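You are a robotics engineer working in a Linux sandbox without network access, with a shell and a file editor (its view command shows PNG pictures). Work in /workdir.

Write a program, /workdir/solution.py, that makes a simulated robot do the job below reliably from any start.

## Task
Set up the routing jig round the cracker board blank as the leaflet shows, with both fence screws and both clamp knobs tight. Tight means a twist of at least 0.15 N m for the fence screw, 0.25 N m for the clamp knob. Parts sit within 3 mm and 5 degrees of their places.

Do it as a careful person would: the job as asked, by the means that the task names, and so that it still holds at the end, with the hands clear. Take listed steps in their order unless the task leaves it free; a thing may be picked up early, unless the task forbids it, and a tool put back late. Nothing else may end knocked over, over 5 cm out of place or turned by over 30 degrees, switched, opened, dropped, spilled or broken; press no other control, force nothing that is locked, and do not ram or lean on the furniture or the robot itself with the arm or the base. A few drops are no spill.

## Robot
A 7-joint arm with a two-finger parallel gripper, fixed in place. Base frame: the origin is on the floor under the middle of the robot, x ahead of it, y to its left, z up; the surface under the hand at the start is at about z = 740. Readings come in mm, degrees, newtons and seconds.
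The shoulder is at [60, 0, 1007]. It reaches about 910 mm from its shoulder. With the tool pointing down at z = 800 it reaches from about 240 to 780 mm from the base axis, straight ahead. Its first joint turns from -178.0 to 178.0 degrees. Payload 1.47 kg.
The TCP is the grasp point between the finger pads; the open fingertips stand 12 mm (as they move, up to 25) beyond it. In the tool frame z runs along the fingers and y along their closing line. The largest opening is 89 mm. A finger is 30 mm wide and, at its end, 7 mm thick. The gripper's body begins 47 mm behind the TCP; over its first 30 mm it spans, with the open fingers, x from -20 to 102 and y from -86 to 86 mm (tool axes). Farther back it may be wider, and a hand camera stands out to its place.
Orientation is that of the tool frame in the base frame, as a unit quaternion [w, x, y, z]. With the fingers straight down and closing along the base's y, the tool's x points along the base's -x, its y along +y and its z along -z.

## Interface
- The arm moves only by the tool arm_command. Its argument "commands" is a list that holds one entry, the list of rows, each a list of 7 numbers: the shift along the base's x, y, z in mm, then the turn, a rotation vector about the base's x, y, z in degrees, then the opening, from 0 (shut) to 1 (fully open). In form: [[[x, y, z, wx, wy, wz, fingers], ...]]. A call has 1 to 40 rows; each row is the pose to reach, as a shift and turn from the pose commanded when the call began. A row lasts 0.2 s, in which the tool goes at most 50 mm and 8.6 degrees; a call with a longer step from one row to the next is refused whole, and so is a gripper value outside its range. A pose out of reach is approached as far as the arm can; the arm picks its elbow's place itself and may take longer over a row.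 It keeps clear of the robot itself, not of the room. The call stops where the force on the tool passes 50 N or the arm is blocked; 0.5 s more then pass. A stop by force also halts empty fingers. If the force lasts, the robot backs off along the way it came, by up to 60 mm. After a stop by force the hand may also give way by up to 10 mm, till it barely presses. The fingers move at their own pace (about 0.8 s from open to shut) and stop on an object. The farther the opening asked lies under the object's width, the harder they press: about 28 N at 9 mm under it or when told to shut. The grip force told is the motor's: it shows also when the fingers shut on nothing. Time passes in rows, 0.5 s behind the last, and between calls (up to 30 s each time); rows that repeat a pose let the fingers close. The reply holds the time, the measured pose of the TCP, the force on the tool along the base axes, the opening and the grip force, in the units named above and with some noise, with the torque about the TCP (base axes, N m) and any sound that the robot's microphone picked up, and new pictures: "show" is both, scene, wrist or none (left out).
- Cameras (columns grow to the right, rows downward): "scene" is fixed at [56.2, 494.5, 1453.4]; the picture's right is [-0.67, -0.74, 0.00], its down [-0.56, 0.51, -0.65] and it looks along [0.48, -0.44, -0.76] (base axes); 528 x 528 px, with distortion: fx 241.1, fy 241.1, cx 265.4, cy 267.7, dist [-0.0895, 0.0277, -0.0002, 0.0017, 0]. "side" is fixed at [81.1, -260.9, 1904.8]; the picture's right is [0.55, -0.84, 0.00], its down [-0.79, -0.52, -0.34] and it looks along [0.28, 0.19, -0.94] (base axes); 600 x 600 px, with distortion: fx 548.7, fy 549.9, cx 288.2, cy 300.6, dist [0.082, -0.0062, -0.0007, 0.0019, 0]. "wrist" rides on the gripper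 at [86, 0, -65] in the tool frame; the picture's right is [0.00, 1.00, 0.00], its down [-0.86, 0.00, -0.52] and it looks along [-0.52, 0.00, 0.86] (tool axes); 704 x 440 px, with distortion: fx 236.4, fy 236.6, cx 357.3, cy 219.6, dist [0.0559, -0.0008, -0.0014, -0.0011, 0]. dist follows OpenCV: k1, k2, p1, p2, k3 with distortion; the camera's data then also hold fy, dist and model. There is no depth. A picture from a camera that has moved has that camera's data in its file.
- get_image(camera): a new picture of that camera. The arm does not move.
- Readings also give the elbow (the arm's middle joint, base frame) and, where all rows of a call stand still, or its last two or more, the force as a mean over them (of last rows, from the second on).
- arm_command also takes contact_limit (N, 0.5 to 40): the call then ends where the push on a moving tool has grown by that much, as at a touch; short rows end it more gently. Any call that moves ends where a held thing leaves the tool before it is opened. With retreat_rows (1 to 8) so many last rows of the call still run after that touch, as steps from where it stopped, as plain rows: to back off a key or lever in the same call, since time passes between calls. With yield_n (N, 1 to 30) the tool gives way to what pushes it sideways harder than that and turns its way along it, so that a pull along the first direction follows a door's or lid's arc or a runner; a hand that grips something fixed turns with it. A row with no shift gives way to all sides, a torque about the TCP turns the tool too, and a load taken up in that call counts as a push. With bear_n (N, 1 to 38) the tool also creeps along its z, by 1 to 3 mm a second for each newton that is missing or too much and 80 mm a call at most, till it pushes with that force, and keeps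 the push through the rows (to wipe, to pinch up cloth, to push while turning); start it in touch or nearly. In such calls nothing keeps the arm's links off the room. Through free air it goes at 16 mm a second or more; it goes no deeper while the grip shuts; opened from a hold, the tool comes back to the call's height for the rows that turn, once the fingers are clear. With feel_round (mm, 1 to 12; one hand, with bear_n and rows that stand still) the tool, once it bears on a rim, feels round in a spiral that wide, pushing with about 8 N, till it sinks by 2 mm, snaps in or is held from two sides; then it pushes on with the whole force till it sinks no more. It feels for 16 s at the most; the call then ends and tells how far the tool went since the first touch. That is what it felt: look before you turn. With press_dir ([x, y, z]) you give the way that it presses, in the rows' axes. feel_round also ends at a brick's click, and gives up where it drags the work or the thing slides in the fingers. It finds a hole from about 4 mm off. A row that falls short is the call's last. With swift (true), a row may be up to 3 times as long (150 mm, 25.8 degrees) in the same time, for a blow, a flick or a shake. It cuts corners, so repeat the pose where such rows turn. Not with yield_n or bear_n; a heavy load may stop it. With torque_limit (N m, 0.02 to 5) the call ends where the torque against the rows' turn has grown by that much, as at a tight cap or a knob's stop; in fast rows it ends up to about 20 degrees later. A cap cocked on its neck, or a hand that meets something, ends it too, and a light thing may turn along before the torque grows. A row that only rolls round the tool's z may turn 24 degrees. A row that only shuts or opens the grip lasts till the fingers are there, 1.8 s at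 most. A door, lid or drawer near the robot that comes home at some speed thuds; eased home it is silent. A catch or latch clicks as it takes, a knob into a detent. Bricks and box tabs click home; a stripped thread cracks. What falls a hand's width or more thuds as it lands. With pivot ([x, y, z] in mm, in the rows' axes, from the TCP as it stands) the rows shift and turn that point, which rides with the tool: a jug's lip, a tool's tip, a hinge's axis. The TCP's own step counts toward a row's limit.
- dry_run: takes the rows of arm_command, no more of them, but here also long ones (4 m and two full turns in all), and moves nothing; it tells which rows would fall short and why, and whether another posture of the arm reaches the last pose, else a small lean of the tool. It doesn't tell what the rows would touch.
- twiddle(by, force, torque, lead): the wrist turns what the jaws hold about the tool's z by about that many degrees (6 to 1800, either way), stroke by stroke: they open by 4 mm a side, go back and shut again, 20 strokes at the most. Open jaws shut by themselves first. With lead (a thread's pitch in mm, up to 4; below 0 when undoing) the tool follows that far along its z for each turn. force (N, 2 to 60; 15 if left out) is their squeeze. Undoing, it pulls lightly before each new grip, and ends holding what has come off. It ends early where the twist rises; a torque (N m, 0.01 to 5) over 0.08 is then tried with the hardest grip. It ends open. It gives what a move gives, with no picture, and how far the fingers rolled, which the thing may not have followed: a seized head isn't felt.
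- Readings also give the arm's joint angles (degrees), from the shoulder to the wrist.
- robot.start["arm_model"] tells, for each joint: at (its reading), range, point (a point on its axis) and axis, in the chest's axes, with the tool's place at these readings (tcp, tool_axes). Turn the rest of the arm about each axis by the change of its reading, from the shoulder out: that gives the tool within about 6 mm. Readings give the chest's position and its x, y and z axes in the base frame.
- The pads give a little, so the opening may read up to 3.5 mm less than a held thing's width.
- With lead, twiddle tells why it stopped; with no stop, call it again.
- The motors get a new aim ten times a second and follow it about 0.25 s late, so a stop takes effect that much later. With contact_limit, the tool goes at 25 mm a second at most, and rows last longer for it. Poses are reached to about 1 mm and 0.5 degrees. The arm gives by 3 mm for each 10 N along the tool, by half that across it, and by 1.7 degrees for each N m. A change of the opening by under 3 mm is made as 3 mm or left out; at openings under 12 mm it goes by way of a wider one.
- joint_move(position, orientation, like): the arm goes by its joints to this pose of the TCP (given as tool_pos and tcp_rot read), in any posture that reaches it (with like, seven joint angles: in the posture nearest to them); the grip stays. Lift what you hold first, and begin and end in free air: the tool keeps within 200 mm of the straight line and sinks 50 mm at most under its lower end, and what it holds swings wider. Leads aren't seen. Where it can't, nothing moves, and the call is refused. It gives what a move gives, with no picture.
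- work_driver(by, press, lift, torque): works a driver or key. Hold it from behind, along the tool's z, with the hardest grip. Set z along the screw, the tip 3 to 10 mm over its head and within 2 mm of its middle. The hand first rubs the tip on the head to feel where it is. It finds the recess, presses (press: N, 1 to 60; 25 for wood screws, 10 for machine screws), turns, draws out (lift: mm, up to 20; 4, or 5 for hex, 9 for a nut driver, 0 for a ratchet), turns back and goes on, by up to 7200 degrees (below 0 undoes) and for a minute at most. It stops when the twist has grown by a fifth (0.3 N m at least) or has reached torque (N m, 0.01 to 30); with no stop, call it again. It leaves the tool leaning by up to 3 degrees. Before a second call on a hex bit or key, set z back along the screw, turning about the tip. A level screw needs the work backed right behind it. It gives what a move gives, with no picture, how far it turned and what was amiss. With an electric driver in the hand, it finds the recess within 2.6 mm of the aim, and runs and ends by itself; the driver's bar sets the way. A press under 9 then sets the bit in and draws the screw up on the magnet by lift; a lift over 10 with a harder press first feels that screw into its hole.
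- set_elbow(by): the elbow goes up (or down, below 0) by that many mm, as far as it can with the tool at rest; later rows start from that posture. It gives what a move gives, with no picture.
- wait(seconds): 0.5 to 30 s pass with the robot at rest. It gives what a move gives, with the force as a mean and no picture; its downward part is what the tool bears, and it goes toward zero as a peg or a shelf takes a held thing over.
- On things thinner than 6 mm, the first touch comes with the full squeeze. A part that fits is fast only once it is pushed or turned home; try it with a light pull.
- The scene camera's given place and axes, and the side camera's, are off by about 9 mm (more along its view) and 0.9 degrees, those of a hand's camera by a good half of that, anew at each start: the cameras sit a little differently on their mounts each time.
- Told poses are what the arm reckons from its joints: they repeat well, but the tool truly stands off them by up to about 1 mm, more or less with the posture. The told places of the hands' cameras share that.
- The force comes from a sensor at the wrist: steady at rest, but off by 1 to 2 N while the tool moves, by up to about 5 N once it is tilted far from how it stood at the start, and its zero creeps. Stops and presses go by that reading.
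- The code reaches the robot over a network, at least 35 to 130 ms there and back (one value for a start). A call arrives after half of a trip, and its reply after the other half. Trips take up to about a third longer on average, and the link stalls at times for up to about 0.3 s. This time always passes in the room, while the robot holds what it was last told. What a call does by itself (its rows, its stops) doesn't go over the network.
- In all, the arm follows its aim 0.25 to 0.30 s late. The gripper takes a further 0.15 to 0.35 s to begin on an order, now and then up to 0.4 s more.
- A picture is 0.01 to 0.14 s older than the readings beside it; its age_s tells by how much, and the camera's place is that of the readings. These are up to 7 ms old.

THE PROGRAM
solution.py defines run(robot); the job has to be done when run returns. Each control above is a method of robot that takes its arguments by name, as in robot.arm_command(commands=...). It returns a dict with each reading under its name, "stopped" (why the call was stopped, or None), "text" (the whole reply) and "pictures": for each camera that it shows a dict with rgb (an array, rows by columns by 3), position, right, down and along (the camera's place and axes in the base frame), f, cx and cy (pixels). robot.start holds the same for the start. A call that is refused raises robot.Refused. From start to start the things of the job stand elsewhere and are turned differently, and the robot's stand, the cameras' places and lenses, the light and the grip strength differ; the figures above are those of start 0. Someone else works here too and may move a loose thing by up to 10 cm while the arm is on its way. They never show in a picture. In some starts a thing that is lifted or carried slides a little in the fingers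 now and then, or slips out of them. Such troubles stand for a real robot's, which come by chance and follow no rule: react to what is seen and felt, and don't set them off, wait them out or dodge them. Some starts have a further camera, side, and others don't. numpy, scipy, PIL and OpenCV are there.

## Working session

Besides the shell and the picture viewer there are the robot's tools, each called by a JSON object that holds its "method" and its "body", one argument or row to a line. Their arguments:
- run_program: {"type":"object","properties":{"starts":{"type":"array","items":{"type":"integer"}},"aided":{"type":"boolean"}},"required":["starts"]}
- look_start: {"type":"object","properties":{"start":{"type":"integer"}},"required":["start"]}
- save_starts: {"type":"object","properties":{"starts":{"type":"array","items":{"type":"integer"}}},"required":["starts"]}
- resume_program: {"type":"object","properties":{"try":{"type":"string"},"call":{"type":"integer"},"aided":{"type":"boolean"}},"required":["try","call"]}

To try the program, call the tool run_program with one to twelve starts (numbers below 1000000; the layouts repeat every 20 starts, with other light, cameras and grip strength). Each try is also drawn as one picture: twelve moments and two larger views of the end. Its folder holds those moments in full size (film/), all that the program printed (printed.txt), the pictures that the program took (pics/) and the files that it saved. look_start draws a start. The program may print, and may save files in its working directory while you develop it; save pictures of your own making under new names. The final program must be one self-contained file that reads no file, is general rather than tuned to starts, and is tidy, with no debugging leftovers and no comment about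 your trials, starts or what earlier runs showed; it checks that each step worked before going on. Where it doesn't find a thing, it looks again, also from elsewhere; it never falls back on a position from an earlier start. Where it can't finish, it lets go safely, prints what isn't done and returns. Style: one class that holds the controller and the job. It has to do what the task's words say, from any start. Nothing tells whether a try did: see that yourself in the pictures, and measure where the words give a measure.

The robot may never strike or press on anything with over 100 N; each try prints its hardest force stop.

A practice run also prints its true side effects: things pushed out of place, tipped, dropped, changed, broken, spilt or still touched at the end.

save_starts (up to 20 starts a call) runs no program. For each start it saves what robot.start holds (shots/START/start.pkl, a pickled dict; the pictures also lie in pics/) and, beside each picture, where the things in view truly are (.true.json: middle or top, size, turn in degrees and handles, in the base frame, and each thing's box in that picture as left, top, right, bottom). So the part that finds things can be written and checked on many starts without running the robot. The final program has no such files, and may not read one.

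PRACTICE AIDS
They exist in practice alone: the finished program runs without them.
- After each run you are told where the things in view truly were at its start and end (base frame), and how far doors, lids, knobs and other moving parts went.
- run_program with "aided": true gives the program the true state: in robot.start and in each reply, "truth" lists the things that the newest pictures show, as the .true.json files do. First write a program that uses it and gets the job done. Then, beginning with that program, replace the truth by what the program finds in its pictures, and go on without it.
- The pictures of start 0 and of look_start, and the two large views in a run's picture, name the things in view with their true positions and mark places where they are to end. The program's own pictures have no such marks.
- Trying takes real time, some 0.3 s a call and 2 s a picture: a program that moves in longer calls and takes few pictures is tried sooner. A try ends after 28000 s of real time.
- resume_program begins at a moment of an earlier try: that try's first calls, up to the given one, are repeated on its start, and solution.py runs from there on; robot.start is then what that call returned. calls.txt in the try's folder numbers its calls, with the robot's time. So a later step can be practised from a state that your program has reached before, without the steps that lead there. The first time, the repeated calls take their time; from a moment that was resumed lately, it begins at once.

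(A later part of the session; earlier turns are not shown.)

{"method": "run_program", "body": {
  "starts": [19,3,4,5,6,8,9,11,15,17],
  "aided": true
}}

```text
start 19: the program crashed; ended at 93 s after 33 calls; force stops 0; side effects: none; picture: runs/014_start19/film.png
truly, at the start (base frame, mm): routing jig base middle [510.0, -145.0, 783.0], turned -90.0 degrees; drilled fence middle [366.0, 214.0, 759.0], turned -98.0 degrees; stop peg middle [387.0, -347.0, 754.0], turned -38.0 degrees; stop peg middle [417.0, -556.0, 763.0], turned 50.0 degrees; stop peg middle [361.0, -302.0, 754.0], turned -59.0 degrees; cracker board blank middle [476.0, 280.0, 759.0], turned -85.0 degrees; trough template middle [607.0, 260.0, 767.0], turned -90.0 degrees; heel post middle [417.0, -425.0, 772.0], turned -90.0 degrees; hold-down bar middle [505.0, -465.0, 757.0], turned -90.0 degrees; heel post middle [448.0, -492.0, 772.0], turned -109.0 degrees; hold-down bar middle [580.0, -465.0, 757.0], turned -90.0 degrees; fence screw middle [591.0, -614.0, 754.0], turned -67.0 degrees; fence screw middle [343.0, -582.0, 754.0], turned 77.0 degrees; clamp knob middle [324.0, -368.0, 753.0], turned -154.0 degrees; clamp knob middle [452.0, -676.0, 762.0], turned -125.0 degrees; first routing jig parts board middle [505.0, 260.0, 750.0], turned -90.0 degrees
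truly, at the end (base frame, mm): routing jig base middle [510.0, -145.0, 783.0], turned -90.0 degrees; drilled fence middle [366.0, 214.0, 759.0], turned -98.0 degrees; stop peg middle [387.0, -347.0, 754.0], turned -38.0 degrees; stop peg middle [417.0, -556.0, 763.0], turned 50.0 degrees; stop peg middle [361.0, -302.0, 754.0], turned -59.0 degrees; cracker board blank middle [476.0, 280.0, 759.0], turned -85.0 degrees; trough template middle [607.0, 260.0, 767.0], turned -90.0 degrees; heel post middle [417.0, -425.0, 772.0], turned -90.0 degrees; hold-down bar middle [505.0, -465.0, 757.0], turned -90.0 degrees; heel post middle [448.0, -492.0, 772.0], turned -109.0 degrees; hold-down bar middle [580.0, -465.0, 757.0], turned -90.0 degrees; fence screw middle [591.0, -614.0, 754.0], turned -67.0 degrees; fence screw middle [343.0, -582.0, 754.0], turned 77.0 degrees; clamp knob middle [324.0, -368.0, 753.0], turned -154.0 degrees; clamp knob middle [452.0, -676.0, 762.0], turned -125.0 degrees; second routing jig parts board middle [485.0, -540.0, 764.0], turned -90.0 degrees
Traceback (most recent call last):
  File "solution.py", line 77, in run
    c.views(np.array(t['centre'],float),'close '+t['name']+str(t['centre']),2,200)
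    ~~~~~~~^^^^^^^^^^^^^^^^^^^^^^^^^^^^^^^^^^^^^^^^^^^^^^^^^^^^^^^^^^^^^^^^^^^^^^^
  File "solution.py", line 55, in views
    for v in g: s.go(v[2],az(X)+v[0],v[1],name)
                ~~~~^^^^^^^^^^^^^^^^^^^^^^^^^^^
  File "solution.py", line 26, in go
    s.note(s.r.arm_command(commands=[rows],show='wrist' if name and i+20>=len(P) else 'none'))
           ~~~~~~~~~~~~~~~^^^^^^^^^^^^^^^^^^^^^^^^^^^^^^^^^^^^^^^^^^^^^^^^^^^^^^^^^^^^^^^^^^^
Refused: row 1 steps farther than a row can; nothing moved

start 3: the program crashed; ended at 173 s after 57 calls; force stops 0; side effects: none; picture: runs/014_start3/film.png
truly, at the start (base frame, mm): routing jig base middle [463.0, 329.0, 783.0], turned -45.0 degrees; drilled fence middle [76.0, 551.0, 759.0], turned -48.0 degrees; stop peg middle [461.0, 89.0, 754.0], turned -8.0 degrees; stop peg middle [750.0, 50.0, 763.0], turned 76.0 degrees; stop peg middle [612.0, -62.0, 763.0], turned -108.0 degrees; cracker board blank middle [149.0, 616.0, 759.0], turned -48.0 degrees; trough template middle [243.0, 701.0, 767.0], turned -48.0 degrees; heel post middle [599.0, 17.0, 760.0], turned -84.0 degrees; hold-down bar middle [695.0, 102.0, 757.0], turned -46.0 degrees; heel post middle [607.0, 95.0, 772.0], turned 176.0 degrees; hold-down bar middle [749.0, 154.0, 757.0], turned -46.0 degrees; fence screw middle [685.0, -79.0, 754.0], turned -134.0 degrees; fence screw middle [758.0, -125.0, 754.0], turned -36.0 degrees; clamp knob middle [707.0, -26.0, 762.0], turned -46.0 degrees; clamp knob middle [788.0, -81.0, 762.0], turned 160.0 degrees; first routing jig parts board middle [167.0, 632.0, 750.0], turned -48.0 degrees
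truly, at the end (base frame, mm): routing jig base middle [463.0, 329.0, 783.0], turned -45.0 degrees; drilled fence middle [76.0, 551.0, 759.0], turned -48.0 degrees; stop peg middle [461.0, 89.0, 754.0], turned -8.0 degrees; stop peg middle [750.0, 50.0, 763.0], turned 76.0 degrees; stop peg middle [612.0, -62.0, 763.0], turned -108.0 degrees; cracker board blank middle [149.0, 616.0, 759.0], turned -48.0 degrees; trough template middle [243.0, 701.0, 767.0], turned -48.0 degrees; heel post middle [599.0, 17.0, 760.0], turned -84.0 degrees; hold-down bar middle [695.0, 102.0, 757.0], turned -46.0 degrees; heel post middle [607.0, 95.0, 772.0], turned 176.0 degrees; hold-down bar middle [749.0, 154.0, 757.0], turned -46.0 degrees; fence screw middle [685.0, -79.0, 754.0], turned -134.0 degrees; fence screw middle [758.0, -125.0, 754.0], turned -36.0 degrees; clamp knob middle [707.0, -26.0, 762.0], turned -46.0 degrees; clamp knob middle [788.0, -81.0, 762.0], turned 160.0 degrees; first routing jig parts board middle [167.0, 632.0, 750.0], turned -48.0 degrees
short close cracker board blank[149.0, 616.0, 759.0] [112. 621. 880.] [132.2 593.9 880.3] 575
Traceback (most recent call last):
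  File "solution.py", line 81, in run
    c.views(np.array(t['centre'],float),'close '+t['name']+str(t['centre']),3,220)
    ~~~~~~~^^^^^^^^^^^^^^^^^^^^^^^^^^^^^^^^^^^^^^^^^^^^^^^^^^^^^^^^^^^^^^^^^^^^^^^
  File "solution.py", line 55, in views
    for v in g: s.go(v[2],az(X)+v[0],v[1],name)
                ~~~~^^^^^^^^^^^^^^^^^^^^^^^^^^^
  File "solution.py", line 26, in go
    s.note(s.r.arm_command(commands=[rows],show='wrist' if name and i+20>=len(P) else 'none'))
           ~~~~~~~~~~~~~~~^^^^^^^^^^^^^^^^^^^^^^^^^^^^^^^^^^^^^^^^^^^^^^^^^^^^^^^^^^^^^^^^^^^
Refused: row 1 steps farther than a row can; nothing moved

start 4: the program ran to its end; ended at 183 s after 61 calls; force stops 0; side effects: none; picture: runs/014_start4/film.png
truly, at the start (base frame, mm): routing jig base middle [392.0, 400.0, 783.0], turned -45.0 degrees; drilled fence middle [6.0, 537.0, 759.0], turned -24.0 degrees; stop peg middle [431.0, 177.0, 754.0], turned -176.0 degrees; stop peg middle [589.0, 17.0, 763.0], turned 114.0 degrees; stop peg middle [679.0, 107.0, 763.0], turned 37.0 degrees; cracker board blank middle [61.0, 659.0, 759.0], turned 140.0 degrees; trough template middle [168.0, 734.0, 767.0], turned -45.0 degrees; heel post middle [464.0, 150.0, 751.0], turned -62.0 degrees; hold-down bar middle [621.0, 162.0, 757.0], turned -43.0 degrees; heel post middle [602.0, 125.0, 772.0], turned -10.0 degrees; hold-down bar middle [702.0, 193.0, 757.0], turned 164.0 degrees; fence screw middle [659.0, -100.0, 754.0], turned 15.0 degrees; fence screw middle [760.0, 27.0, 754.0], turned 41.0 degrees; clamp knob middle [620.0, 55.0, 762.0], turned 155.0 degrees; clamp knob middle [698.0, 48.0, 762.0], turned 47.0 degrees
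truly, at the end (base frame, mm): routing jig base middle [392.0, 400.0, 783.0], turned -45.0 degrees; drilled fence middle [6.0, 537.0, 759.0], turned -24.0 degrees; stop peg middle [431.0, 177.0, 754.0], turned -176.0 degrees; stop peg middle [589.0, 17.0, 763.0], turned 114.0 degrees; stop peg middle [679.0, 107.0, 763.0], turned 37.0 degrees; cracker board blank middle [61.0, 659.0, 759.0], turned 140.0 degrees; trough template middle [168.0, 734.0, 767.0], turned -45.0 degrees; heel post middle [464.0, 150.0, 751.0], turned -62.0 degrees; hold-down bar middle [621.0, 162.0, 757.0], turned -43.0 degrees; heel post middle [602.0, 125.0, 772.0], turned -10.0 degrees; hold-down bar middle [702.0, 193.0, 757.0], turned 164.0 degrees; fence screw middle [659.0, -100.0, 754.0], turned 15.0 degrees; fence screw middle [760.0, 27.0, 754.0], turned 41.0 degrees; clamp knob middle [620.0, 55.0, 762.0], turned 155.0 degrees; clamp knob middle [698.0, 48.0, 762.0], turned 47.0 degrees; first routing jig parts board middle [95.0, 661.0, 750.0], turned -45.0 degrees

start 5: the program crashed; ended at 113 s after 40 calls; force stops 0; side effects: none; picture: runs/014_start5/film.png
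truly, at the start (base frame, mm): routing jig base middle [510.0, -95.0, 783.0], turned -90.0 degrees; drilled fence middle [324.0, 88.0, 755.0], turned 101.0 degrees; stop peg middle [322.0, -430.0, 763.0], turned -169.0 degrees; stop peg middle [361.0, -250.0, 754.0], turned 93.0 degrees; stop peg middle [335.0, -310.0, 754.0], turned -130.0 degrees; cracker board blank middle [437.0, 333.0, 759.0], turned -90.0 degrees; trough template middle [563.0, 333.0, 767.0], turned -90.0 degrees; heel post middle [453.0, -431.0, 772.0], turned 171.0 degrees; hold-down bar middle [505.0, -424.0, 757.0], turned -88.0 degrees; heel post middle [417.0, -452.0, 772.0], turned -88.0 degrees; hold-down bar middle [602.0, -406.0, 757.0], turned 12.0 degrees; fence screw middle [592.0, -544.0, 754.0], turned -30.0 degrees; fence screw middle [356.0, -624.0, 766.0], turned -88.0 degrees; clamp knob middle [403.0, -505.0, 762.0], turned -6.0 degrees; clamp knob middle [403.0, -596.0, 762.0], turned 21.0 degrees; second routing jig parts board middle [487.0, -500.0, 764.0], turned -88.0 degrees
truly, at the end (base frame, mm): routing jig base middle [510.0, -95.0, 783.0], turned -90.0 degrees; drilled fence middle [324.0, 88.0, 755.0], turned 101.0 degrees; stop peg middle [322.0, -430.0, 763.0], turned -169.0 degrees; stop peg middle [361.0, -250.0, 754.0], turned 93.0 degrees; stop peg middle [335.0, -310.0, 754.0], turned -130.0 degrees; cracker board blank middle [437.0, 333.0, 759.0], turned -90.0 degrees; trough template middle [563.0, 333.0, 767.0], turned -90.0 degrees; heel post middle [453.0, -431.0, 772.0], turned 171.0 degrees; hold-down bar middle [505.0, -424.0, 757.0], turned -88.0 degrees; heel post middle [417.0, -452.0, 772.0], turned -88.0 degrees; hold-down bar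 middle [602.0, -406.0, 757.0], turned 12.0 degrees; fence screw middle [592.0, -544.0, 754.0], turned -30.0 degrees; fence screw middle [356.0, -624.0, 766.0], turned -88.0 degrees; clamp knob middle [403.0, -505.0, 762.0], turned -6.0 degrees; clamp knob middle [403.0, -596.0, 762.0], turned 21.0 degrees; second routing jig parts board middle [487.0, -500.0, 764.0], turned -88.0 degrees
short close heel post[453.0, -431.0, 772.0] [ 450. -441.  879.] [ 456.9 -418.5  880.9] 562
Traceback (most recent call last):
  File "solution.py", line 77, in run
    c.views(np.array(t['centre'],float),'close '+t['name']+str(t['centre']),2,200)
    ~~~~~~~^^^^^^^^^^^^^^^^^^^^^^^^^^^^^^^^^^^^^^^^^^^^^^^^^^^^^^^^^^^^^^^^^^^^^^^
  File "solution.py", line 55, in views
    for v in g: s.go(v[2],az(X)+v[0],v[1],name)
                ~~~~^^^^^^^^^^^^^^^^^^^^^^^^^^^
  File "solution.py", line 26, in go
    s.note(s.r.arm_command(commands=[rows],show='wrist' if name and i+20>=len(P) else 'none'))
           ~~~~~~~~~~~~~~~^^^^^^^^^^^^^^^^^^^^^^^^^^^^^^^^^^^^^^^^^^^^^^^^^^^^^^^^^^^^^^^^^^^
Refused: row 1 steps farther than a row can; nothing moved

start 6: the program ran to its end; ended at 188 s after 64 calls; force stops 0; side effects: none; picture: runs/014_start6/film.png
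truly, at the start (base frame, mm): routing jig base middle [460.0, 5.0, 783.0], turned -90.0 degrees; drilled fence middle [334.0, 377.0, 759.0], turned -87.0 degrees; stop peg middle [445.0, -409.0, 763.0], turned 138.0 degrees; stop peg middle [277.0, -379.0, 763.0], turned 7.0 degrees; stop peg middle [553.0, -410.0, 763.0], turned -139.0 degrees; cracker board blank middle [465.0, 422.0, 759.0], turned -89.0 degrees; trough template middle [591.0, 426.0, 767.0], turned -89.0 degrees; heel post middle [300.0, -212.0, 763.0], turned 110.0 degrees; hold-down bar middle [455.0, -315.0, 757.0], turned -90.0 degrees; heel post middle [340.0, -292.0, 772.0], turned -161.0 degrees; hold-down bar middle [548.0, -298.0, 757.0], turned 12.0 degrees; fence screw middle [431.0, -485.0, 754.0], turned -64.0 degrees; fence screw middle [464.0, -503.0, 754.0], turned -94.0 degrees; clamp knob middle [357.0, -400.0, 762.0], turned 80.0 degrees; clamp knob middle [311.0, -555.0, 756.0], turned -58.0 degrees; first routing jig parts board middle [489.0, 423.0, 750.0], turned -89.0 degrees
truly, at the end (base frame, mm): routing jig base middle [460.0, 5.0, 783.0], turned -90.0 degrees; drilled fence middle [334.0, 377.0, 759.0], turned -87.0 degrees; stop peg middle [445.0, -409.0, 763.0], turned 138.0 degrees; stop peg middle [277.0, -379.0, 763.0], turned 7.0 degrees; stop peg middle [553.0, -410.0, 763.0], turned -139.0 degrees; cracker board blank middle [465.0, 422.0, 759.0], turned -89.0 degrees; trough template middle [591.0, 426.0, 767.0], turned -89.0 degrees; heel post middle [300.0, -212.0, 763.0], turned 110.0 degrees; hold-down bar middle [455.0, -315.0, 757.0], turned -90.0 degrees; heel post middle [340.0, -292.0, 772.0], turned -161.0 degrees; hold-down bar middle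 [548.0, -298.0, 757.0], turned 12.0 degrees; fence screw middle [431.0, -485.0, 754.0], turned -64.0 degrees; fence screw middle [464.0, -503.0, 754.0], turned -94.0 degrees; clamp knob middle [357.0, -400.0, 762.0], turned 80.0 degrees; clamp knob middle [311.0, -555.0, 756.0], turned -58.0 degrees; first routing jig parts board middle [489.0, 423.0, 750.0], turned -89.0 degrees

start 8: the program ran to its end; ended at 188 s after 61 calls; force stops 0; side effects: none; picture: runs/014_start8/film.png
truly, at the start (base frame, mm): routing jig base middle [510.0, -95.0, 783.0], turned -90.0 degrees; drilled fence middle [374.0, 317.0, 759.0], turned -93.0 degrees; stop peg middle [328.0, -271.0, 754.0], turned 119.0 degrees; stop peg middle [341.0, -402.0, 763.0], turned -61.0 degrees; stop peg middle [321.0, -518.0, 763.0], turned -111.0 degrees; cracker board blank middle [472.0, 312.0, 759.0], turned -93.0 degrees; trough template middle [599.0, 306.0, 767.0], turned -93.0 degrees; heel post middle [394.0, -394.0, 772.0], turned 114.0 degrees; hold-down bar middle [505.0, -415.0, 757.0], turned -90.0 degrees; heel post middle [389.0, -317.0, 763.0], turned -88.0 degrees; hold-down bar middle [582.0, -451.0, 757.0], turned -88.0 degrees; fence screw middle [604.0, -564.0, 754.0], turned 7.0 degrees; fence screw middle [329.0, -605.0, 754.0], turned -130.0 degrees; clamp knob middle [459.0, -521.0, 762.0], turned -82.0 degrees; clamp knob middle [497.0, -624.0, 762.0], turned 8.0 degrees; orange tee hex key middle [545.0, -570.0, 797.0], turned -90.0 degrees
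truly, at the end (base frame, mm): routing jig base middle [510.0, -95.0, 783.0], turned -90.0 degrees; drilled fence middle [374.0, 317.0, 759.0], turned -93.0 degrees; stop peg middle [328.0, -271.0, 754.0], turned 119.0 degrees; stop peg middle [341.0, -402.0, 763.0], turned -61.0 degrees; stop peg middle [321.0, -518.0, 763.0], turned -111.0 degrees; cracker board blank middle [472.0, 312.0, 759.0], turned -93.0 degrees; trough template middle [599.0, 306.0, 767.0], turned -93.0 degrees; heel post middle [394.0, -394.0, 772.0], turned 114.0 degrees; hold-down bar middle [505.0, -415.0, 757.0], turned -90.0 degrees; heel post middle [389.0, -317.0, 763.0], turned -88.0 degrees; hold-down bar middle [582.0, -451.0, 757.0], turned -88.0 degrees; fence screw middle [604.0, -564.0, 754.0], turned 7.0 degrees; fence screw middle [329.0, -605.0, 754.0], turned -130.0 degrees; clamp knob middle [459.0, -521.0, 762.0], turned -82.0 degrees; clamp knob middle [497.0, -624.0, 762.0], turned 8.0 degrees; first routing jig parts board middle [496.0, 311.0, 750.0], turned -93.0 degrees

start 9: the program crashed; ended at 141 s after 50 calls; force stops 0; side effects: none; picture: runs/014_start9/film.png
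truly, at the start (base frame, mm): routing jig base middle [392.0, 400.0, 783.0], turned -45.0 degrees; drilled fence middle [126.0, 407.0, 756.0], turned -52.0 degrees; stop peg middle [646.0, 88.0, 763.0], turned 14.0 degrees; stop peg middle [588.0, -9.0, 763.0], turned 134.0 degrees; stop peg middle [381.0, 162.0, 754.0], turned -142.0 degrees; cracker board blank middle [67.0, 639.0, 759.0], turned -44.0 degrees; trough template middle [156.0, 729.0, 767.0], turned -44.0 degrees; heel post middle [576.0, 141.0, 772.0], turned -141.0 degrees; hold-down bar middle [615.0, 170.0, 757.0], turned -45.0 degrees; heel post middle [549.0, 110.0, 772.0], turned 17.0 degrees; hold-down bar middle [668.0, 223.0, 757.0], turned -45.0 degrees; fence screw middle [771.0, 122.0, 754.0], turned -5.0 degrees; fence screw middle [743.0, 26.0, 754.0], turned 84.0 degrees; clamp knob middle [606.0, 50.0, 762.0], turned -45.0 degrees; clamp knob middle [689.0, -18.0, 762.0], turned -45.0 degrees; second routing jig parts board middle [654.0, 103.0, 764.0], turned -45.0 degrees
truly, at the end (base frame, mm): routing jig base middle [392.0, 400.0, 783.0], turned -45.0 degrees; drilled fence middle [126.0, 407.0, 756.0], turned -52.0 degrees; stop peg middle [646.0, 88.0, 763.0], turned 14.0 degrees; stop peg middle [588.0, -9.0, 763.0], turned 134.0 degrees; stop peg middle [381.0, 162.0, 754.0], turned -142.0 degrees; cracker board blank middle [67.0, 639.0, 759.0], turned -44.0 degrees; trough template middle [156.0, 729.0, 767.0], turned -44.0 degrees; heel post middle [576.0, 141.0, 772.0], turned -141.0 degrees; hold-down bar middle [615.0, 170.0, 757.0], turned -45.0 degrees; heel post middle [549.0, 110.0, 772.0], turned 17.0 degrees; hold-down bar middle [668.0, 223.0, 757.0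], turned -45.0 degrees; fence screw middle [771.0, 122.0, 754.0], turned -5.0 degrees; fence screw middle [743.0, 26.0, 754.0], turned 84.0 degrees; clamp knob middle [606.0, 50.0, 762.0], turned -45.0 degrees; clamp knob middle [689.0, -18.0, 762.0], turned -45.0 degrees; second routing jig parts board middle [654.0, 103.0, 764.0], turned -45.0 degrees
Traceback (most recent call last):
  File "solution.py", line 77, in run
    c.views(np.array(t['centre'],float),'close '+t['name']+str(t['centre']),2,200)
    ~~~~~~~^^^^^^^^^^^^^^^^^^^^^^^^^^^^^^^^^^^^^^^^^^^^^^^^^^^^^^^^^^^^^^^^^^^^^^^
  File "solution.py", line 55, in views
    for v in g: s.go(v[2],az(X)+v[0],v[1],name)
                ~~~~^^^^^^^^^^^^^^^^^^^^^^^^^^^
  File "solution.py", line 26, in go
    s.note(s.r.arm_command(commands=[rows],show='wrist' if name and i+20>=len(P) else 'none'))
           ~~~~~~~~~~~~~~~^^^^^^^^^^^^^^^^^^^^^^^^^^^^^^^^^^^^^^^^^^^^^^^^^^^^^^^^^^^^^^^^^^^
Refused: row 1 steps farther than a row can; nothing moved

start 11: the program crashed; ended at 128 s after 46 calls; force stops 0; side effects: none; picture: runs/014_start11/film.png
truly, at the start (base frame, mm): routing jig base middle [460.0, 5.0, 783.0], turned -90.0 degrees; drilled fence middle [301.0, 431.0, 759.0], turned 93.0 degrees; stop peg middle [287.0, -180.0, 748.0], turned 154.0 degrees; stop peg middle [280.0, -292.0, 763.0], turned -64.0 degrees; stop peg middle [290.0, -369.0, 763.0], turned -2.0 degrees; cracker board blank middle [415.0, 431.0, 759.0], turned -89.0 degrees; trough template middle [541.0, 433.0, 767.0], turned -89.0 degrees; heel post middle [535.0, -271.0, 772.0], turned 113.0 degrees; hold-down bar middle [455.0, -315.0, 757.0], turned -90.0 degrees; heel post middle [389.0, -354.0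, 772.0], turned 144.0 degrees; hold-down bar middle [553.0, -350.0, 757.0], turned 139.0 degrees; fence screw middle [277.0, -457.0, 754.0], turned 135.0 degrees; fence screw middle [544.0, -438.0, 754.0], turned 34.0 degrees; clamp knob middle [429.0, -414.0, 762.0], turned 166.0 degrees; clamp knob middle [419.0, -492.0, 762.0], turned 6.0 degrees; leaflet middle [780.0, 62.0, 873.0], turned -94.0 degrees
truly, at the end (base frame, mm): routing jig base middle [460.0, 5.0, 783.0], turned -90.0 degrees; drilled fence middle [301.0, 431.0, 759.0], turned 93.0 degrees; stop peg middle [287.0, -180.0, 748.0], turned 154.0 degrees; stop peg middle [280.0, -292.0, 763.0], turned -64.0 degrees; stop peg middle [290.0, -369.0, 763.0], turned -2.0 degrees; cracker board blank middle [415.0, 431.0, 759.0], turned -89.0 degrees; trough template middle [541.0, 433.0, 767.0], turned -89.0 degrees; heel post middle [535.0, -271.0, 772.0], turned 113.0 degrees; hold-down bar middle [455.0, -315.0, 757.0], turned -90.0 degrees; heel post middle [389.0, -354.0, 772.0], turned 144.0 degrees; hold-down bar middle [553.0, -350.0, 757.0], turned 139.0 degrees; fence screw middle [277.0, -457.0, 754.0], turned 135.0 degrees; fence screw middle [544.0, -438.0, 754.0], turned 34.0 degrees; clamp knob middle [429.0, -414.0, 762.0], turned 166.0 degrees; clamp knob middle [419.0, -492.0, 762.0], turned 6.0 degrees; second routing jig parts board middle [435.0, -390.0, 764.0], turned -90.0 degrees
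Traceback (most recent call last):
  File "solution.py", line 77, in run
    c.views(np.array(t['centre'],float),'close '+t['name']+str(t['centre']),2,200)
    ~~~~~~~^^^^^^^^^^^^^^^^^^^^^^^^^^^^^^^^^^^^^^^^^^^^^^^^^^^^^^^^^^^^^^^^^^^^^^^
  File "solution.py", line 55, in views
    for v in g: s.go(v[2],az(X)+v[0],v[1],name)
                ~~~~^^^^^^^^^^^^^^^^^^^^^^^^^^^
  File "solution.py", line 26, in go
    s.note(s.r.arm_command(commands=[rows],show='wrist' if name and i+20>=len(P) else 'none'))
           ~~~~~~~~~~~~~~~^^^^^^^^^^^^^^^^^^^^^^^^^^^^^^^^^^^^^^^^^^^^^^^^^^^^^^^^^^^^^^^^^^^
Refused: row 1 steps farther than a row can; nothing moved

start 15: the program crashed; ended at 113 s after 40 calls; force stops 0; side effects: none; picture: runs/014_start15/film.png
truly, at the start (base frame, mm): routing jig base middle [510.0, -145.0, 783.0], turned -90.0 degrees; drilled fence middle [357.0, 82.0, 758.0], turned 97.0 degrees; stop peg middle [631.0, -438.0, 763.0], turned -18.0 degrees; stop peg middle [540.0, -554.0, 763.0], turned 12.0 degrees; stop peg middle [321.0, -500.0, 763.0], turned 89.0 degrees; cracker board blank middle [461.0, 250.0, 759.0], turned -90.0 degrees; trough template middle [587.0, 250.0, 767.0], turned -90.0 degrees; heel post middle [446.0, -509.0, 772.0], turned 175.0 degrees; hold-down bar middle [505.0, -465.0, 757.0], turned -90.0 degrees; heel post middle [397.0, -480.0, 772.0], turned -134.0 degrees; hold-down bar middle [580.0, -465.0, 757.0], turned -90.0 degrees; fence screw middle [333.0, -582.0, 754.0], turned 165.0 degrees; fence screw middle [366.0, -637.0, 754.0], turned -126.0 degrees; clamp knob middle [323.0, -317.0, 753.0], turned 6.0 degrees; clamp knob middle [490.0, -594.0, 762.0], turned 20.0 degrees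; first routing jig parts board middle [485.0, 250.0, 750.0], turned -90.0 degrees
truly, at the end (base frame, mm): routing jig base middle [510.0, -145.0, 783.0], turned -90.0 degrees; drilled fence middle [357.0, 82.0, 758.0], turned 97.0 degrees; stop peg middle [631.0, -438.0, 763.0], turned -18.0 degrees; stop peg middle [540.0, -554.0, 763.0], turned 12.0 degrees; stop peg middle [321.0, -500.0, 763.0], turned 89.0 degrees; cracker board blank middle [461.0, 250.0, 759.0], turned -90.0 degrees; trough template middle [587.0, 250.0, 767.0], turned -90.0 degrees; heel post middle [446.0, -509.0, 772.0], turned 175.0 degrees; hold-down bar middle [505.0, -465.0, 757.0], turned -90.0 degrees; heel post middle [397.0, -480.0, 772.0], turned -134.0 degrees; hold-down bar middle [580.0, -465.0, 757.0], turned -90.0 degrees; fence screw middle [333.0, -582.0, 754.0], turned 165.0 degrees; fence screw middle [366.0, -637.0, 754.0], turned -126.0 degrees; clamp knob middle [323.0, -317.0, 753.0], turned 6.0 degrees; clamp knob middle [490.0, -594.0, 762.0], turned 20.0 degrees; orange tee hex key middle [545.0, -620.0, 797.0], turned -90.0 degrees
short close stop peg[540.0, -554.0, 763.0] [ 552. -519.  889.] [ 538.2 -497.3  888.9] 598
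Traceback (most recent call last):
  File "solution.py", line 77, in run
    c.views(np.array(t['centre'],float),'close '+t['name']+str(t['centre']),2,200)
    ~~~~~~~^^^^^^^^^^^^^^^^^^^^^^^^^^^^^^^^^^^^^^^^^^^^^^^^^^^^^^^^^^^^^^^^^^^^^^^
  File "solution.py", line 55, in views
    for v in g: s.go(v[2],az(X)+v[0],v[1],name)
                ~~~~^^^^^^^^^^^^^^^^^^^^^^^^^^^
  File "solution.py", line 26, in go
    s.note(s.r.arm_command(commands=[rows],show='wrist' if name and i+20>=len(P) else 'none'))
           ~~~~~~~~~~~~~~~^^^^^^^^^^^^^^^^^^^^^^^^^^^^^^^^^^^^^^^^^^^^^^^^^^^^^^^^^^^^^^^^^^^
Refused: row 1 steps farther than a row can; nothing moved

start 17: the program ran to its end; ended at 192 s after 62 calls; force stops 0; side effects: none; picture: runs/014_start17/film.png
truly, at the start (base frame, mm): routing jig base middle [460.0, -95.0, 783.0], turned -90.0 degrees; drilled fence middle [301.0, 324.0, 759.0], turned -91.0 degrees; stop peg middle [589.0, -388.0, 763.0], turned 23.0 degrees; stop peg middle [272.0, -259.0, 754.0], turned 51.0 degrees; stop peg middle [454.0, -500.0, 763.0], turned -112.0 degrees; cracker board blank middle [399.0, 323.0, 759.0], turned -91.0 degrees; trough template middle [526.0, 322.0, 767.0], turned -91.0 degrees; heel post middle [386.0, -396.0, 772.0], turned 57.0 degrees; hold-down bar middle [455.0, -415.0, 757.0], turned -90.0 degrees; heel post middle [332.0, -427.0, 772.0], turned -84.0 degrees; hold-down bar middle [530.0, -415.0, 757.0], turned -90.0 degrees; fence screw middle [307.0, -585.0, 754.0], turned 179.0 degrees; fence screw middle [441.0, -623.0, 754.0], turned -155.0 degrees; clamp knob middle [367.0, -499.0, 762.0], turned -12.0 degrees; clamp knob middle [332.0, -638.0, 762.0], turned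 103.0 degrees; orange tee hex key middle [495.0, -570.0, 797.0], turned -90.0 degrees
truly, at the end (base frame, mm): routing jig base middle [460.0, -95.0, 783.0], turned -90.0 degrees; drilled fence middle [301.0, 324.0, 759.0], turned -91.0 degrees; stop peg middle [589.0, -388.0, 763.0], turned 23.0 degrees; stop peg middle [272.0, -259.0, 754.0], turned 51.0 degrees; stop peg middle [454.0, -500.0, 763.0], turned -112.0 degrees; cracker board blank middle [399.0, 323.0, 759.0], turned -91.0 degrees; trough template middle [526.0, 322.0, 767.0], turned -91.0 degrees; heel post middle [386.0, -396.0, 772.0], turned 57.0 degrees; hold-down bar middle [455.0, -415.0, 757.0], turned -90.0 degrees; heel post middle [332.0, -427.0, 772.0], turned -84.0 degrees; hold-down bar middle [530.0, -415.0, 757.0], turned -90.0 degrees; fence screw middle [307.0, -585.0, 754.0], turned 179.0 degrees; fence screw middle [441.0, -623.0, 754.0], turned -155.0 degrees; clamp knob middle [367.0, -499.0, 762.0], turned -12.0 degrees; clamp knob middle [332.0, -638.0, 762.0], turned 103.0 degrees; first routing jig parts board middle [423.0, 323.0, 750.0], turned -91.0 degrees
```

```bash
cd /workdir; tail -n 20 runs/014*/printed.txt
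```

```text
==> runs/014_start11/printed.txt <==
Traceback (most recent call last):
  File "solution.py", line 77, in run
    c.views(np.array(t['centre'],float),'close '+t['name']+str(t['centre']),2,200)
    ~~~~~~~^^^^^^^^^^^^^^^^^^^^^^^^^^^^^^^^^^^^^^^^^^^^^^^^^^^^^^^^^^^^^^^^^^^^^^^
  File "solution.py", line 55, in views
    for v in g: s.go(v[2],az(X)+v[0],v[1],name)
                ~~~~^^^^^^^^^^^^^^^^^^^^^^^^^^^
  File "solution.py", line 26, in go
    s.note(s.r.arm_command(commands=[rows],show='wrist' if name and i+20>=len(P) else 'none'))
           ~~~~~~~~~~~~~~~^^^^^^^^^^^^^^^^^^^^^^^^^^^^^^^^^^^^^^^^^^^^^^^^^^^^^^^^^^^^^^^^^^^
Refused: row 1 steps farther than a row can; nothing moved

==> runs/014_start15/printed.txt <==
Traceback (most recent call last):
  File "solution.py", line 77, in run
    c.views(np.array(t['centre'],float),'close '+t['name']+str(t['centre']),2,200)
    ~~~~~~~^^^^^^^^^^^^^^^^^^^^^^^^^^^^^^^^^^^^^^^^^^^^^^^^^^^^^^^^^^^^^^^^^^^^^^^
  File "solution.py", line 55, in views
    for v in g: s.go(v[2],az(X)+v[0],v[1],name)
                ~~~~^^^^^^^^^^^^^^^^^^^^^^^^^^^
  File "solution.py", line 26, in go
    s.note(s.r.arm_command(commands=[rows],show='wrist' if name and i+20>=len(P) else 'none'))
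           ~~~~~~~~~~~~~~~^^^^^^^^^^^^^^^^^^^^^^^^^^^^^^^^^^^^^^^^^^^^^^^^^^^^^^^^^^^^^^^^^^^
Refused: row 1 steps farther than a row can; nothing moved

==> runs/014_start17/printed.txt <==

==> runs/014_start19/printed.txt <==
Traceback (most recent call last):
  File "solution.py", line 77, in run
    c.views(np.array(t['centre'],float),'close '+t['name']+str(t['centre']),2,200)
    ~~~~~~~^^^^^^^^^^^^^^^^^^^^^^^^^^^^^^^^^^^^^^^^^^^^^^^^^^^^^^^^^^^^^^^^^^^^^^^
  File "solution.py", line 55, in views
    for v in g: s.go(v[2],az(X)+v[0],v[1],name)
                ~~~~^^^^^^^^^^^^^^^^^^^^^^^^^^^
  File "solution.py", line 26, in go
    s.note(s.r.arm_command(commands=[rows],show='wrist' if name and i+20>=len(P) else 'none'))
           ~~~~~~~~~~~~~~~^^^^^^^^^^^^^^^^^^^^^^^^^^^^^^^^^^^^^^^^^^^^^^^^^^^^^^^^^^^^^^^^^^^
Refused: row 1 steps farther than a row can; nothing moved

==> runs/014_start3/printed.txt <==
Traceback (most recent call last):
  File "solution.py", line 81, in run
    c.views(np.array(t['centre'],float),'close '+t['name']+str(t['centre']),3,220)
    ~~~~~~~^^^^^^^^^^^^^^^^^^^^^^^^^^^^^^^^^^^^^^^^^^^^^^^^^^^^^^^^^^^^^^^^^^^^^^^
  File "solution.py", line 55, in views
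    for v in g: s.go(v[2],az(X)+v[0],v[1],name)
                ~~~~^^^^^^^^^^^^^^^^^^^^^^^^^^^
  File "solution.py", line 26, in go
    s.note(s.r.arm_command(commands=[rows],show='wrist' if name and i+20>=len(P) else 'none'))
           ~~~~~~~~~~~~~~~^^^^^^^^^^^^^^^^^^^^^^^^^^^^^^^^^^^^^^^^^^^^^^^^^^^^^^^^^^^^^^^^^^^
Refused: row 1 steps farther than a row can; nothing moved

==> runs/014_start4/printed.txt <==

==> runs/014_start5/printed.txt <==
Traceback (most recent call last):
  File "solution.py", line 77, in run
    c.views(np.array(t['centre'],float),'close '+t['name']+str(t['centre']),2,200)
    ~~~~~~~^^^^^^^^^^^^^^^^^^^^^^^^^^^^^^^^^^^^^^^^^^^^^^^^^^^^^^^^^^^^^^^^^^^^^^^
  File "solution.py", line 55, in views
    for v in g: s.go(v[2],az(X)+v[0],v[1],name)
                ~~~~^^^^^^^^^^^^^^^^^^^^^^^^^^^
  File "solution.py", line 26, in go
    s.note(s.r.arm_command(commands=[rows],show='wrist' if name and i+20>=len(P) else 'none'))
           ~~~~~~~~~~~~~~~^^^^^^^^^^^^^^^^^^^^^^^^^^^^^^^^^^^^^^^^^^^^^^^^^^^^^^^^^^^^^^^^^^^
Refused: row 1 steps farther than a row can; nothing moved

==> runs/014_start6/printed.txt <==

==> runs/014_start8/printed.txt <==

==> runs/014_start9/printed.txt <==
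Traceback (most recent call last):
  File "solution.py", line 77, in run
    c.views(np.array(t['centre'],float),'close '+t['name']+str(t['centre']),2,200)
    ~~~~~~~^^^^^^^^^^^^^^^^^^^^^^^^^^^^^^^^^^^^^^^^^^^^^^^^^^^^^^^^^^^^^^^^^^^^^^^
  File "solution.py", line 55, in views
    for v in g: s.go(v[2],az(X)+v[0],v[1],name)
                ~~~~^^^^^^^^^^^^^^^^^^^^^^^^^^^
  File "solution.py", line 26, in go
    s.note(s.r.arm_command(commands=[rows],show='wrist' if name and i+20>=len(P) else 'none'))
           ~~~~~~~~~~~~~~~^^^^^^^^^^^^^^^^^^^^^^^^^^^^^^^^^^^^^^^^^^^^^^^^^^^^^^^^^^^^^^^^^^^
Refused: row 1 steps farther than a row can; nothing moved
```

```bash
cd /workdir; for s in 5 3 15 9; do echo == $s; tail -n 3 runs/014_start$s/calls.txt | cut -c1-700; done; ls runs/014_start5; python - <<'E'
import pickle,numpy as np
for s in (6,8):
    L,T=pickle.load(open(f'runs/014_start{s}/log.pkl','rb'))
    for n,r in L[:32:1]:
        p=r['tool_pos']
        if s==6: print(n[:14],np.round(p).astype(int),round(np.degrees(np.arctan2(p[1],p[0]-60))),np.round(r['joint angles']).astype(int))
print(L[-1][1]['text'])
E
```

```text
== 5
37 107.0 s arm_command
38 111.8 s arm_command
39 112.8 s arm_command
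== 3
54 167.0 s arm_command
55 170.6 s arm_command
56 173.1 s arm_command
== 15
37 108.4 s arm_command
38 111.0 s arm_command
39 113.2 s arm_command
== 9
47 135.3 s arm_command
48 137.9 s arm_command
49 140.7 s arm_command
calls.txt
film
film.png
pics
printed.txt
solution.py
find [ 300  241 1080] 45 [ 38 -48   5 146   5  57  -5]
find [ 389   87 1080] 15 [ 19 -48  -3 146  -3  57   3]
find [ 388  -88 1080] -15 [  0 -49 -11 146 -13  58  11]
cal [431  82 900] 13 [-16 -13  28 141   8  51 126]
cal [ 450 -179  886] -25 [-28   4  -2 126  15  59  50]
cal [425 134 901] 20 [ -8 -16  41 146 -28  45 101]
cal [464   5 905] 1 [  6 -14  -5 146  -2  39   2]
cal [ 427 -123  901] -19 [ 24 -23 -55 148  17  41 -92]
cal [450 189 885] 26 [ 40   5  -8 125 -14  60 -50]
cal [431 -72 900] -11 [  27  -16  -37  142  -12   52 -121]
cal [451 -67 886] -10 [  17   14  -50  125   46   82 -147]
survey [ 314 -229  983] -42 [-62 -44  18 156  19  48 -15]
survey [ 333 -459  983] -59 [-77  -1  18 122   1  39   0]
survey [ 494 -459  984] -47 [-69  18  25 100 -11  44   7]
survey [ 484 -277  983] -33 [-64  -8  30 128   6  38  -4]
close clamp kn [ 345 -540  882] -62 [-64  39  17  80 -40  76 121]
close clamp kn [ 278 -570  881] -69 [-124   64   73   82  -31   71  -81]
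close stop peg [ 240 -379  889] -65 [-172   50   97  143  -33   41  -51]
close stop peg [ 315 -378  889] -56 [-93  30  57 105 -41  88 158]
close clamp kn [ 360 -399  893] -53 [-109   28   70  114  -45   68  125]
close clamp kn [ 302 -441  874] -61 [-139   86   91  104  -42   77  -77]
close fence sc [ 357 -495  890] -59 [-138   81   88  110  -50   51  -49]
close fence sc [ 433 -485  885] -52 [-77  49  48  72 -45  86 144]
close fence sc [ 492 -433  890] -45 [-69  38  48  99 -78  76 121]
close fence sc [ 463 -506  885] -51 [ -86   71   76   55  -52   94 -102]
close stop peg [ 409 -417  889] -50 [-130   66   87  116  -50   52  -39]
close stop peg [ 482 -400  888] -43 [-57  50  41  66 -47 100 148]
close heel pos [ 350 -290  880] -45 [-100    4   62  129  -18   60  138]
close heel pos [ 272 -308  884] -55 [  5 -63 -86 151 -28  40 -68]
close heel pos [ 255 -264  874] -54 [ 17 -68 -88 139 -26  69 -91]
close heel pos [ 302 -210  894] -41 [-51 -23  18 152  -9  53 103]
close stop peg [ 601 -353  899] -33 [-27  55  17  55 -54  95 122]
clock: 187.9
tool_pos: [618.2, 272.7, 887.1]
tcp_rot: [-0.224, 0.486, 0.835, 0.131]
wrist_force: [0.4, 0.4, -0.2]
torque: [-0.01, 0.03, 0.01]
width: 40.0
grasp_force: 0.1
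joint angles: [-7.6, 43.9, 34.5, 78.6, 7.0, 68.5, -102.6]
elbow: [296.0, -1.0, 1187.9]
joints allow a turn about the tool's z of: [300.0, -100.0]
chest position: [0.1, -0.1, 1007.1]
chest axes: [[1.0, 0.0, 0.0], [0.0, 1.0, 0.0], [0.0, 0.0, 1.0]]
```

```bash
cd /workdir
cat > dev/kin.py <<'E'
import numpy as np
from scipy.spatial.transform import Rotation as Rot
def q2R(q): return Rot.from_quat([q[1],q[2],q[3],q[0]]).as_matrix()
def R2q(R):
    q=Rot.from_matrix(R).as_quat(); return [float(q[3]),float(q[0]),float(q[1]),float(q[2])]
def Rz(a): return Rot.from_euler('z',a,degrees=True).as_matrix()
def Ry(a): return Rot.from_euler('y',a,degrees=True).as_matrix()
D=np.diag([1.,-1,-1])
def wrap(a): return (a+180)%360-180
def az(p): return np.degrees(np.arctan2(p[1],p[0]-60))
class Kin:
    def __init__(s,st):
        m=st['arm_model']; s.at=np.array(m['at']); s.lim=np.array(m['range']); s.pt=np.array(m['point'])+st['chest position']; s.ax=np.array(m['axis'])
        s.ax/=np.linalg.norm(s.ax,axis=1,keepdims=True)
        s.tcp=np.array(m['tcp'])+st['chest position']; s.R0=np.array(m['tool_axes']).T
    def fk(s,q):
        T=Rot.from_rotvec(s.ax*(q-s.at)[:,None],degrees=True).as_matrix()
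        R=np.eye(3); t=np.zeros(3); A=[];P=[]
        for i in range(7):
            A.append(R@s.ax[i]); P.append(R@s.pt[i]+t)
            t=t+R@(s.pt[i]-T[i]@s.pt[i]); R=R@T[i]
        p=R@s.tcp+t; A=np.array(A)
        return p,R@s.R0,np.vstack([np.cross(A,p-np.array(P)).T,200*A.T])
    def ik(s,p,R,w):
        q=np.array([az(p),0,0,110,0,70,-w]); k=[0,1,3,4,5,6]
        for i in range(25):
            p1,R1,J=s.fk(q); e=np.r_[p-p1,200*Rot.from_matrix(R@R1.T).as_rotvec()]
            if np.linalg.norm(e)<.3: return q
            J=J[:,k]; d=np.degrees(np.linalg.solve(J.T@J+25*np.eye(6),J.T@e)); q[k]+=d*min(1,30/abs(d).max())
        return None
E
cat dev/kin.py > solution.py; cat >> solution.py <<'E'
import time
def run(robot):
    K=Kin(robot.start); np.set_printoptions(suppress=True,precision=1)
    def say(t,r,t0):
        q=np.array(r['joint angles']); p,R,_=K.fk(q)
        print(t,r['clock'],round(time.time()-t0,1),r['tool_pos'],q,'fkerr',(p-r['tool_pos']),round(Rot.from_matrix(R@q2R(r['tcp_rot']).T).magnitude()*57.3,2),r['stopped'],[l for l in r['text'].split('\n')[:2] if not l.startswith(('clock','tool_pos'))])
        return r
    def jm(p,w,tilt):
        p=np.array(p,float); R=Rz(az(p)+w)@Ry(tilt)@D; q=K.ik(p,R,w); print('want',p,w,tilt,q)
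        if q is None: return
        t0=time.time()
        try: return say('jm',robot.joint_move(position=[float(x) for x in p],orientation=R2q(R),like=[float(x) for x in q]),t0)
        except robot.Refused as e: print('refused',e)
    jm([435,52,1043],100,0)
    jm([435,52,1043],0,0)
    jm([450,-100,900],0,0)
    t0=time.time(); say('roll',robot.arm_command(commands=[[[0,0,0,0,0,22*k,1] for k in range(1,6)]]),t0)
    t0=time.time(); say('roll',robot.arm_command(commands=[[[0,0,0,0,0,-8*k,1] for k in range(1,15)]]),t0)
    t0=time.time(); say('side',robot.arm_command(commands=[[[0,-30*k,0,0,0,0,1] for k in range(1,11)]]),t0)
    t0=time.time(); say('elbow',robot.set_elbow(by=200),t0)
    jm([450,-400,900],0,0)
    jm([450,-410,900],5,0)
    jm([450,-410,900],120,-30)
    jm([450,-410,900],-120,-30)
    jm([560,-590,900],0,-30)
    jm([591,-614,880],0,-30)
    jm([400,250,900],0,0)
    jm([400,-100,900],90,-55)
    jm([400,-100,900],180,-55)
    jm([400,-100,900],0,-55)
    jm([400,-100,900],0,35)
E
```

```text
(no output)
```

{"method": "run_program", "body": {
  "starts": [19],
  "aided": true
}}

```text
start 19: the program ran to its end; ended at 46 s after 18 calls; force stops 0; side effects: none; picture: runs/015_start19/film.png
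truly, at the start (base frame, mm): routing jig base middle [510.0, -145.0, 783.0], turned -90.0 degrees; drilled fence middle [366.0, 214.0, 759.0], turned -98.0 degrees; stop peg middle [387.0, -347.0, 754.0], turned -38.0 degrees; stop peg middle [417.0, -556.0, 763.0], turned 50.0 degrees; stop peg middle [361.0, -302.0, 754.0], turned -59.0 degrees; cracker board blank middle [476.0, 280.0, 759.0], turned -85.0 degrees; trough template middle [607.0, 260.0, 767.0], turned -90.0 degrees; heel post middle [417.0, -425.0, 772.0], turned -90.0 degrees; hold-down bar middle [505.0, -465.0, 757.0], turned -90.0 degrees; heel post middle [448.0, -492.0, 772.0], turned -109.0 degrees; hold-down bar middle [580.0, -465.0, 757.0], turned -90.0 degrees; fence screw middle [591.0, -614.0, 754.0], turned -67.0 degrees; fence screw middle [343.0, -582.0, 754.0], turned 77.0 degrees; clamp knob middle [324.0, -368.0, 753.0], turned -154.0 degrees; clamp knob middle [452.0, -676.0, 762.0], turned -125.0 degrees; first routing jig parts board middle [505.0, 260.0, 750.0], turned -90.0 degrees
truly, at the end (base frame, mm): routing jig base middle [510.0, -145.0, 783.0], turned -90.0 degrees; drilled fence middle [366.0, 214.0, 759.0], turned -98.0 degrees; stop peg middle [387.0, -347.0, 754.0], turned -38.0 degrees; stop peg middle [417.0, -556.0, 763.0], turned 50.0 degrees; stop peg middle [361.0, -302.0, 754.0], turned -59.0 degrees; cracker board blank middle [476.0, 280.0, 759.0], turned -85.0 degrees; trough template middle [607.0, 260.0, 767.0], turned -90.0 degrees; heel post middle [417.0, -425.0, 772.0], turned -90.0 degrees; hold-down bar middle [505.0, -465.0, 757.0], turned -90.0 degrees; heel post middle [448.0, -492.0, 772.0], turned -109.0 degrees; hold-down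 bar middle [580.0, -465.0, 757.0], turned -90.0 degrees; fence screw middle [591.0, -614.0, 754.0], turned -67.0 degrees; fence screw middle [343.0, -582.0, 754.0], turned 77.0 degrees; clamp knob middle [324.0, -368.0, 753.0], turned -154.0 degrees; clamp knob middle [452.0, -676.0, 762.0], turned -125.0 degrees; leaflet middle [776.0, -240.0, 873.0], turned -91.0 degrees
900.0] [  -6.6   -7.7   -7.7  137.    -1.4   50.6 -109.1] fkerr [ 0.5 -0.7  0.3] 0.13 None []
roll 11.5 1.8 [450.0, -100.4, 900.0] [-13.5  -7.6  -0.9 137.   -0.1  50.7   2.1] fkerr [ 0.1  0.1 -0. ] 0.06 None []
side 14.2 1.7 [450.4, -399.8, 899.6] [-32.1  21.4 -15.6 101.3   6.7  58.5 -34. ] fkerr [-0.1 -0.4 -0.5] 0.08 None []
elbow 15.1 0.5 [450.0, -400.1, 899.5] [-32.1  21.2 -15.6 101.5   6.6  58.3 -33.9] fkerr [-0.1 -0.3  0.3] 0.08 None []
want [ 450. -400.  900.] 0 0 [-45.7  20.4   0.  101.8  -0.   57.8   0. ]
jm 16.6 0.9 [449.8, -399.9, 899.9] [-44.7  20.5  -1.1 101.6   0.3  58.    0. ] fkerr [ 0.4 -0.2 -0.1] 0.13 None []
want [ 450. -410.  900.] 5 0 [-46.4  21.7   0.   99.8  -0.   58.5  -5. ]
jm 17.5 0.7 [450.1, -409.9, 900.2] [-45.7  21.8  -0.8  99.7   0.2  58.6  -5.2] fkerr [-0.2 -0.2 -0.4] 0.16 None []
want [ 450. -410.  900.] 120 -30 [ -55.9   37.6    0.    76.1   22.7   86.7 -135. ]
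jm 20.9 1.8 [449.9, -409.9, 899.7] [ -57.1   37.7    1.7   76.    21.9   86.5 -134.3] fkerr [ 0.7 -0.3  0.3] 0.17 None []
want [ 450. -410.  900.] -120 -30 [-36.9  37.6   0.   76.1 -22.7  86.8 135. ]
jm 27.0 3.3 [449.6, -409.4, 900.3] [-36.8  37.2  -0.1  76.6 -22.7  86.3 135.1] fkerr [ 0.7 -0.1  0.3] 0.16 None []
want [ 560. -590.  900.] 0 -30 [-49.7  45.8   0.   73.1  -0.   31.1   0. ]
jm 30.5 2.2 [560.0, -589.9, 899.2] [-49.4  46.1  -0.4  72.7   0.8  31.5  -0.6] fkerr [ 0.7  0.3 -0.7] 0.12 None []
want [ 591. -614.  880.] 0 -30 [-49.1  58.1   0.   54.8  -0.   37.1   0. ]
jm 31.8 0.8 [590.7, -613.8, 879.8] [-48.9  58.2  -0.5  54.6   0.7  37.3  -0.2] fkerr [ 0.  -0.2 -0.4] 0.06 None []
want [400. 250. 900.] 0 0 [ 36.4  -4.1   0.  133.2  -0.   50.8   0. ]
jm 35.1 1.8 [400.8, 250.0, 899.6] [ 30.6  -4.    5.6 133.2   0.4  50.7  -0.4] fkerr [ 0.3 -0.4  0.2] 0.07 None []
want [ 400. -100.  900.] 90 -55 [ -44.7    2.8    0.   135.8   47.1   80.  -143.7]
jm 39.5 2.7 [399.8, -100.2, 900.0] [ -37.5    2.7   -7.3  135.7   47.1   80.2 -143.8] fkerr [ 0.1 -0.6  0.2] 0.15 None []
want [ 400. -100.  900.] 180 -55 [ -16.4   29.     0.    96.2    0.   109.8 -180. ]
jm 41.3 1.1 [400.8, -99.8, 900.0] [ -27.5   29.7   13.4   95.9   -3.4  110.  -175.7] fkerr [ 0.2 -0.1  0.5] 0.16 None []
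want [ 400. -100.  900.] 0 -55 [-16.3 -15.2   0.  185.4   0.1 -45.2  -0. ]
refused it found no way there; nothing moved
want [ 400. -100.  900.] 0 35 [-16.4  11.6   0.  114.2   0.   89.2   0. ]
jm 45.7 2.4 [400.0, -99.6, 899.5] [-14.4  11.6  -2.  114.3   0.3  89.   -0.1] fkerr [0.3 0.1 0.1] 0.03 None []
```

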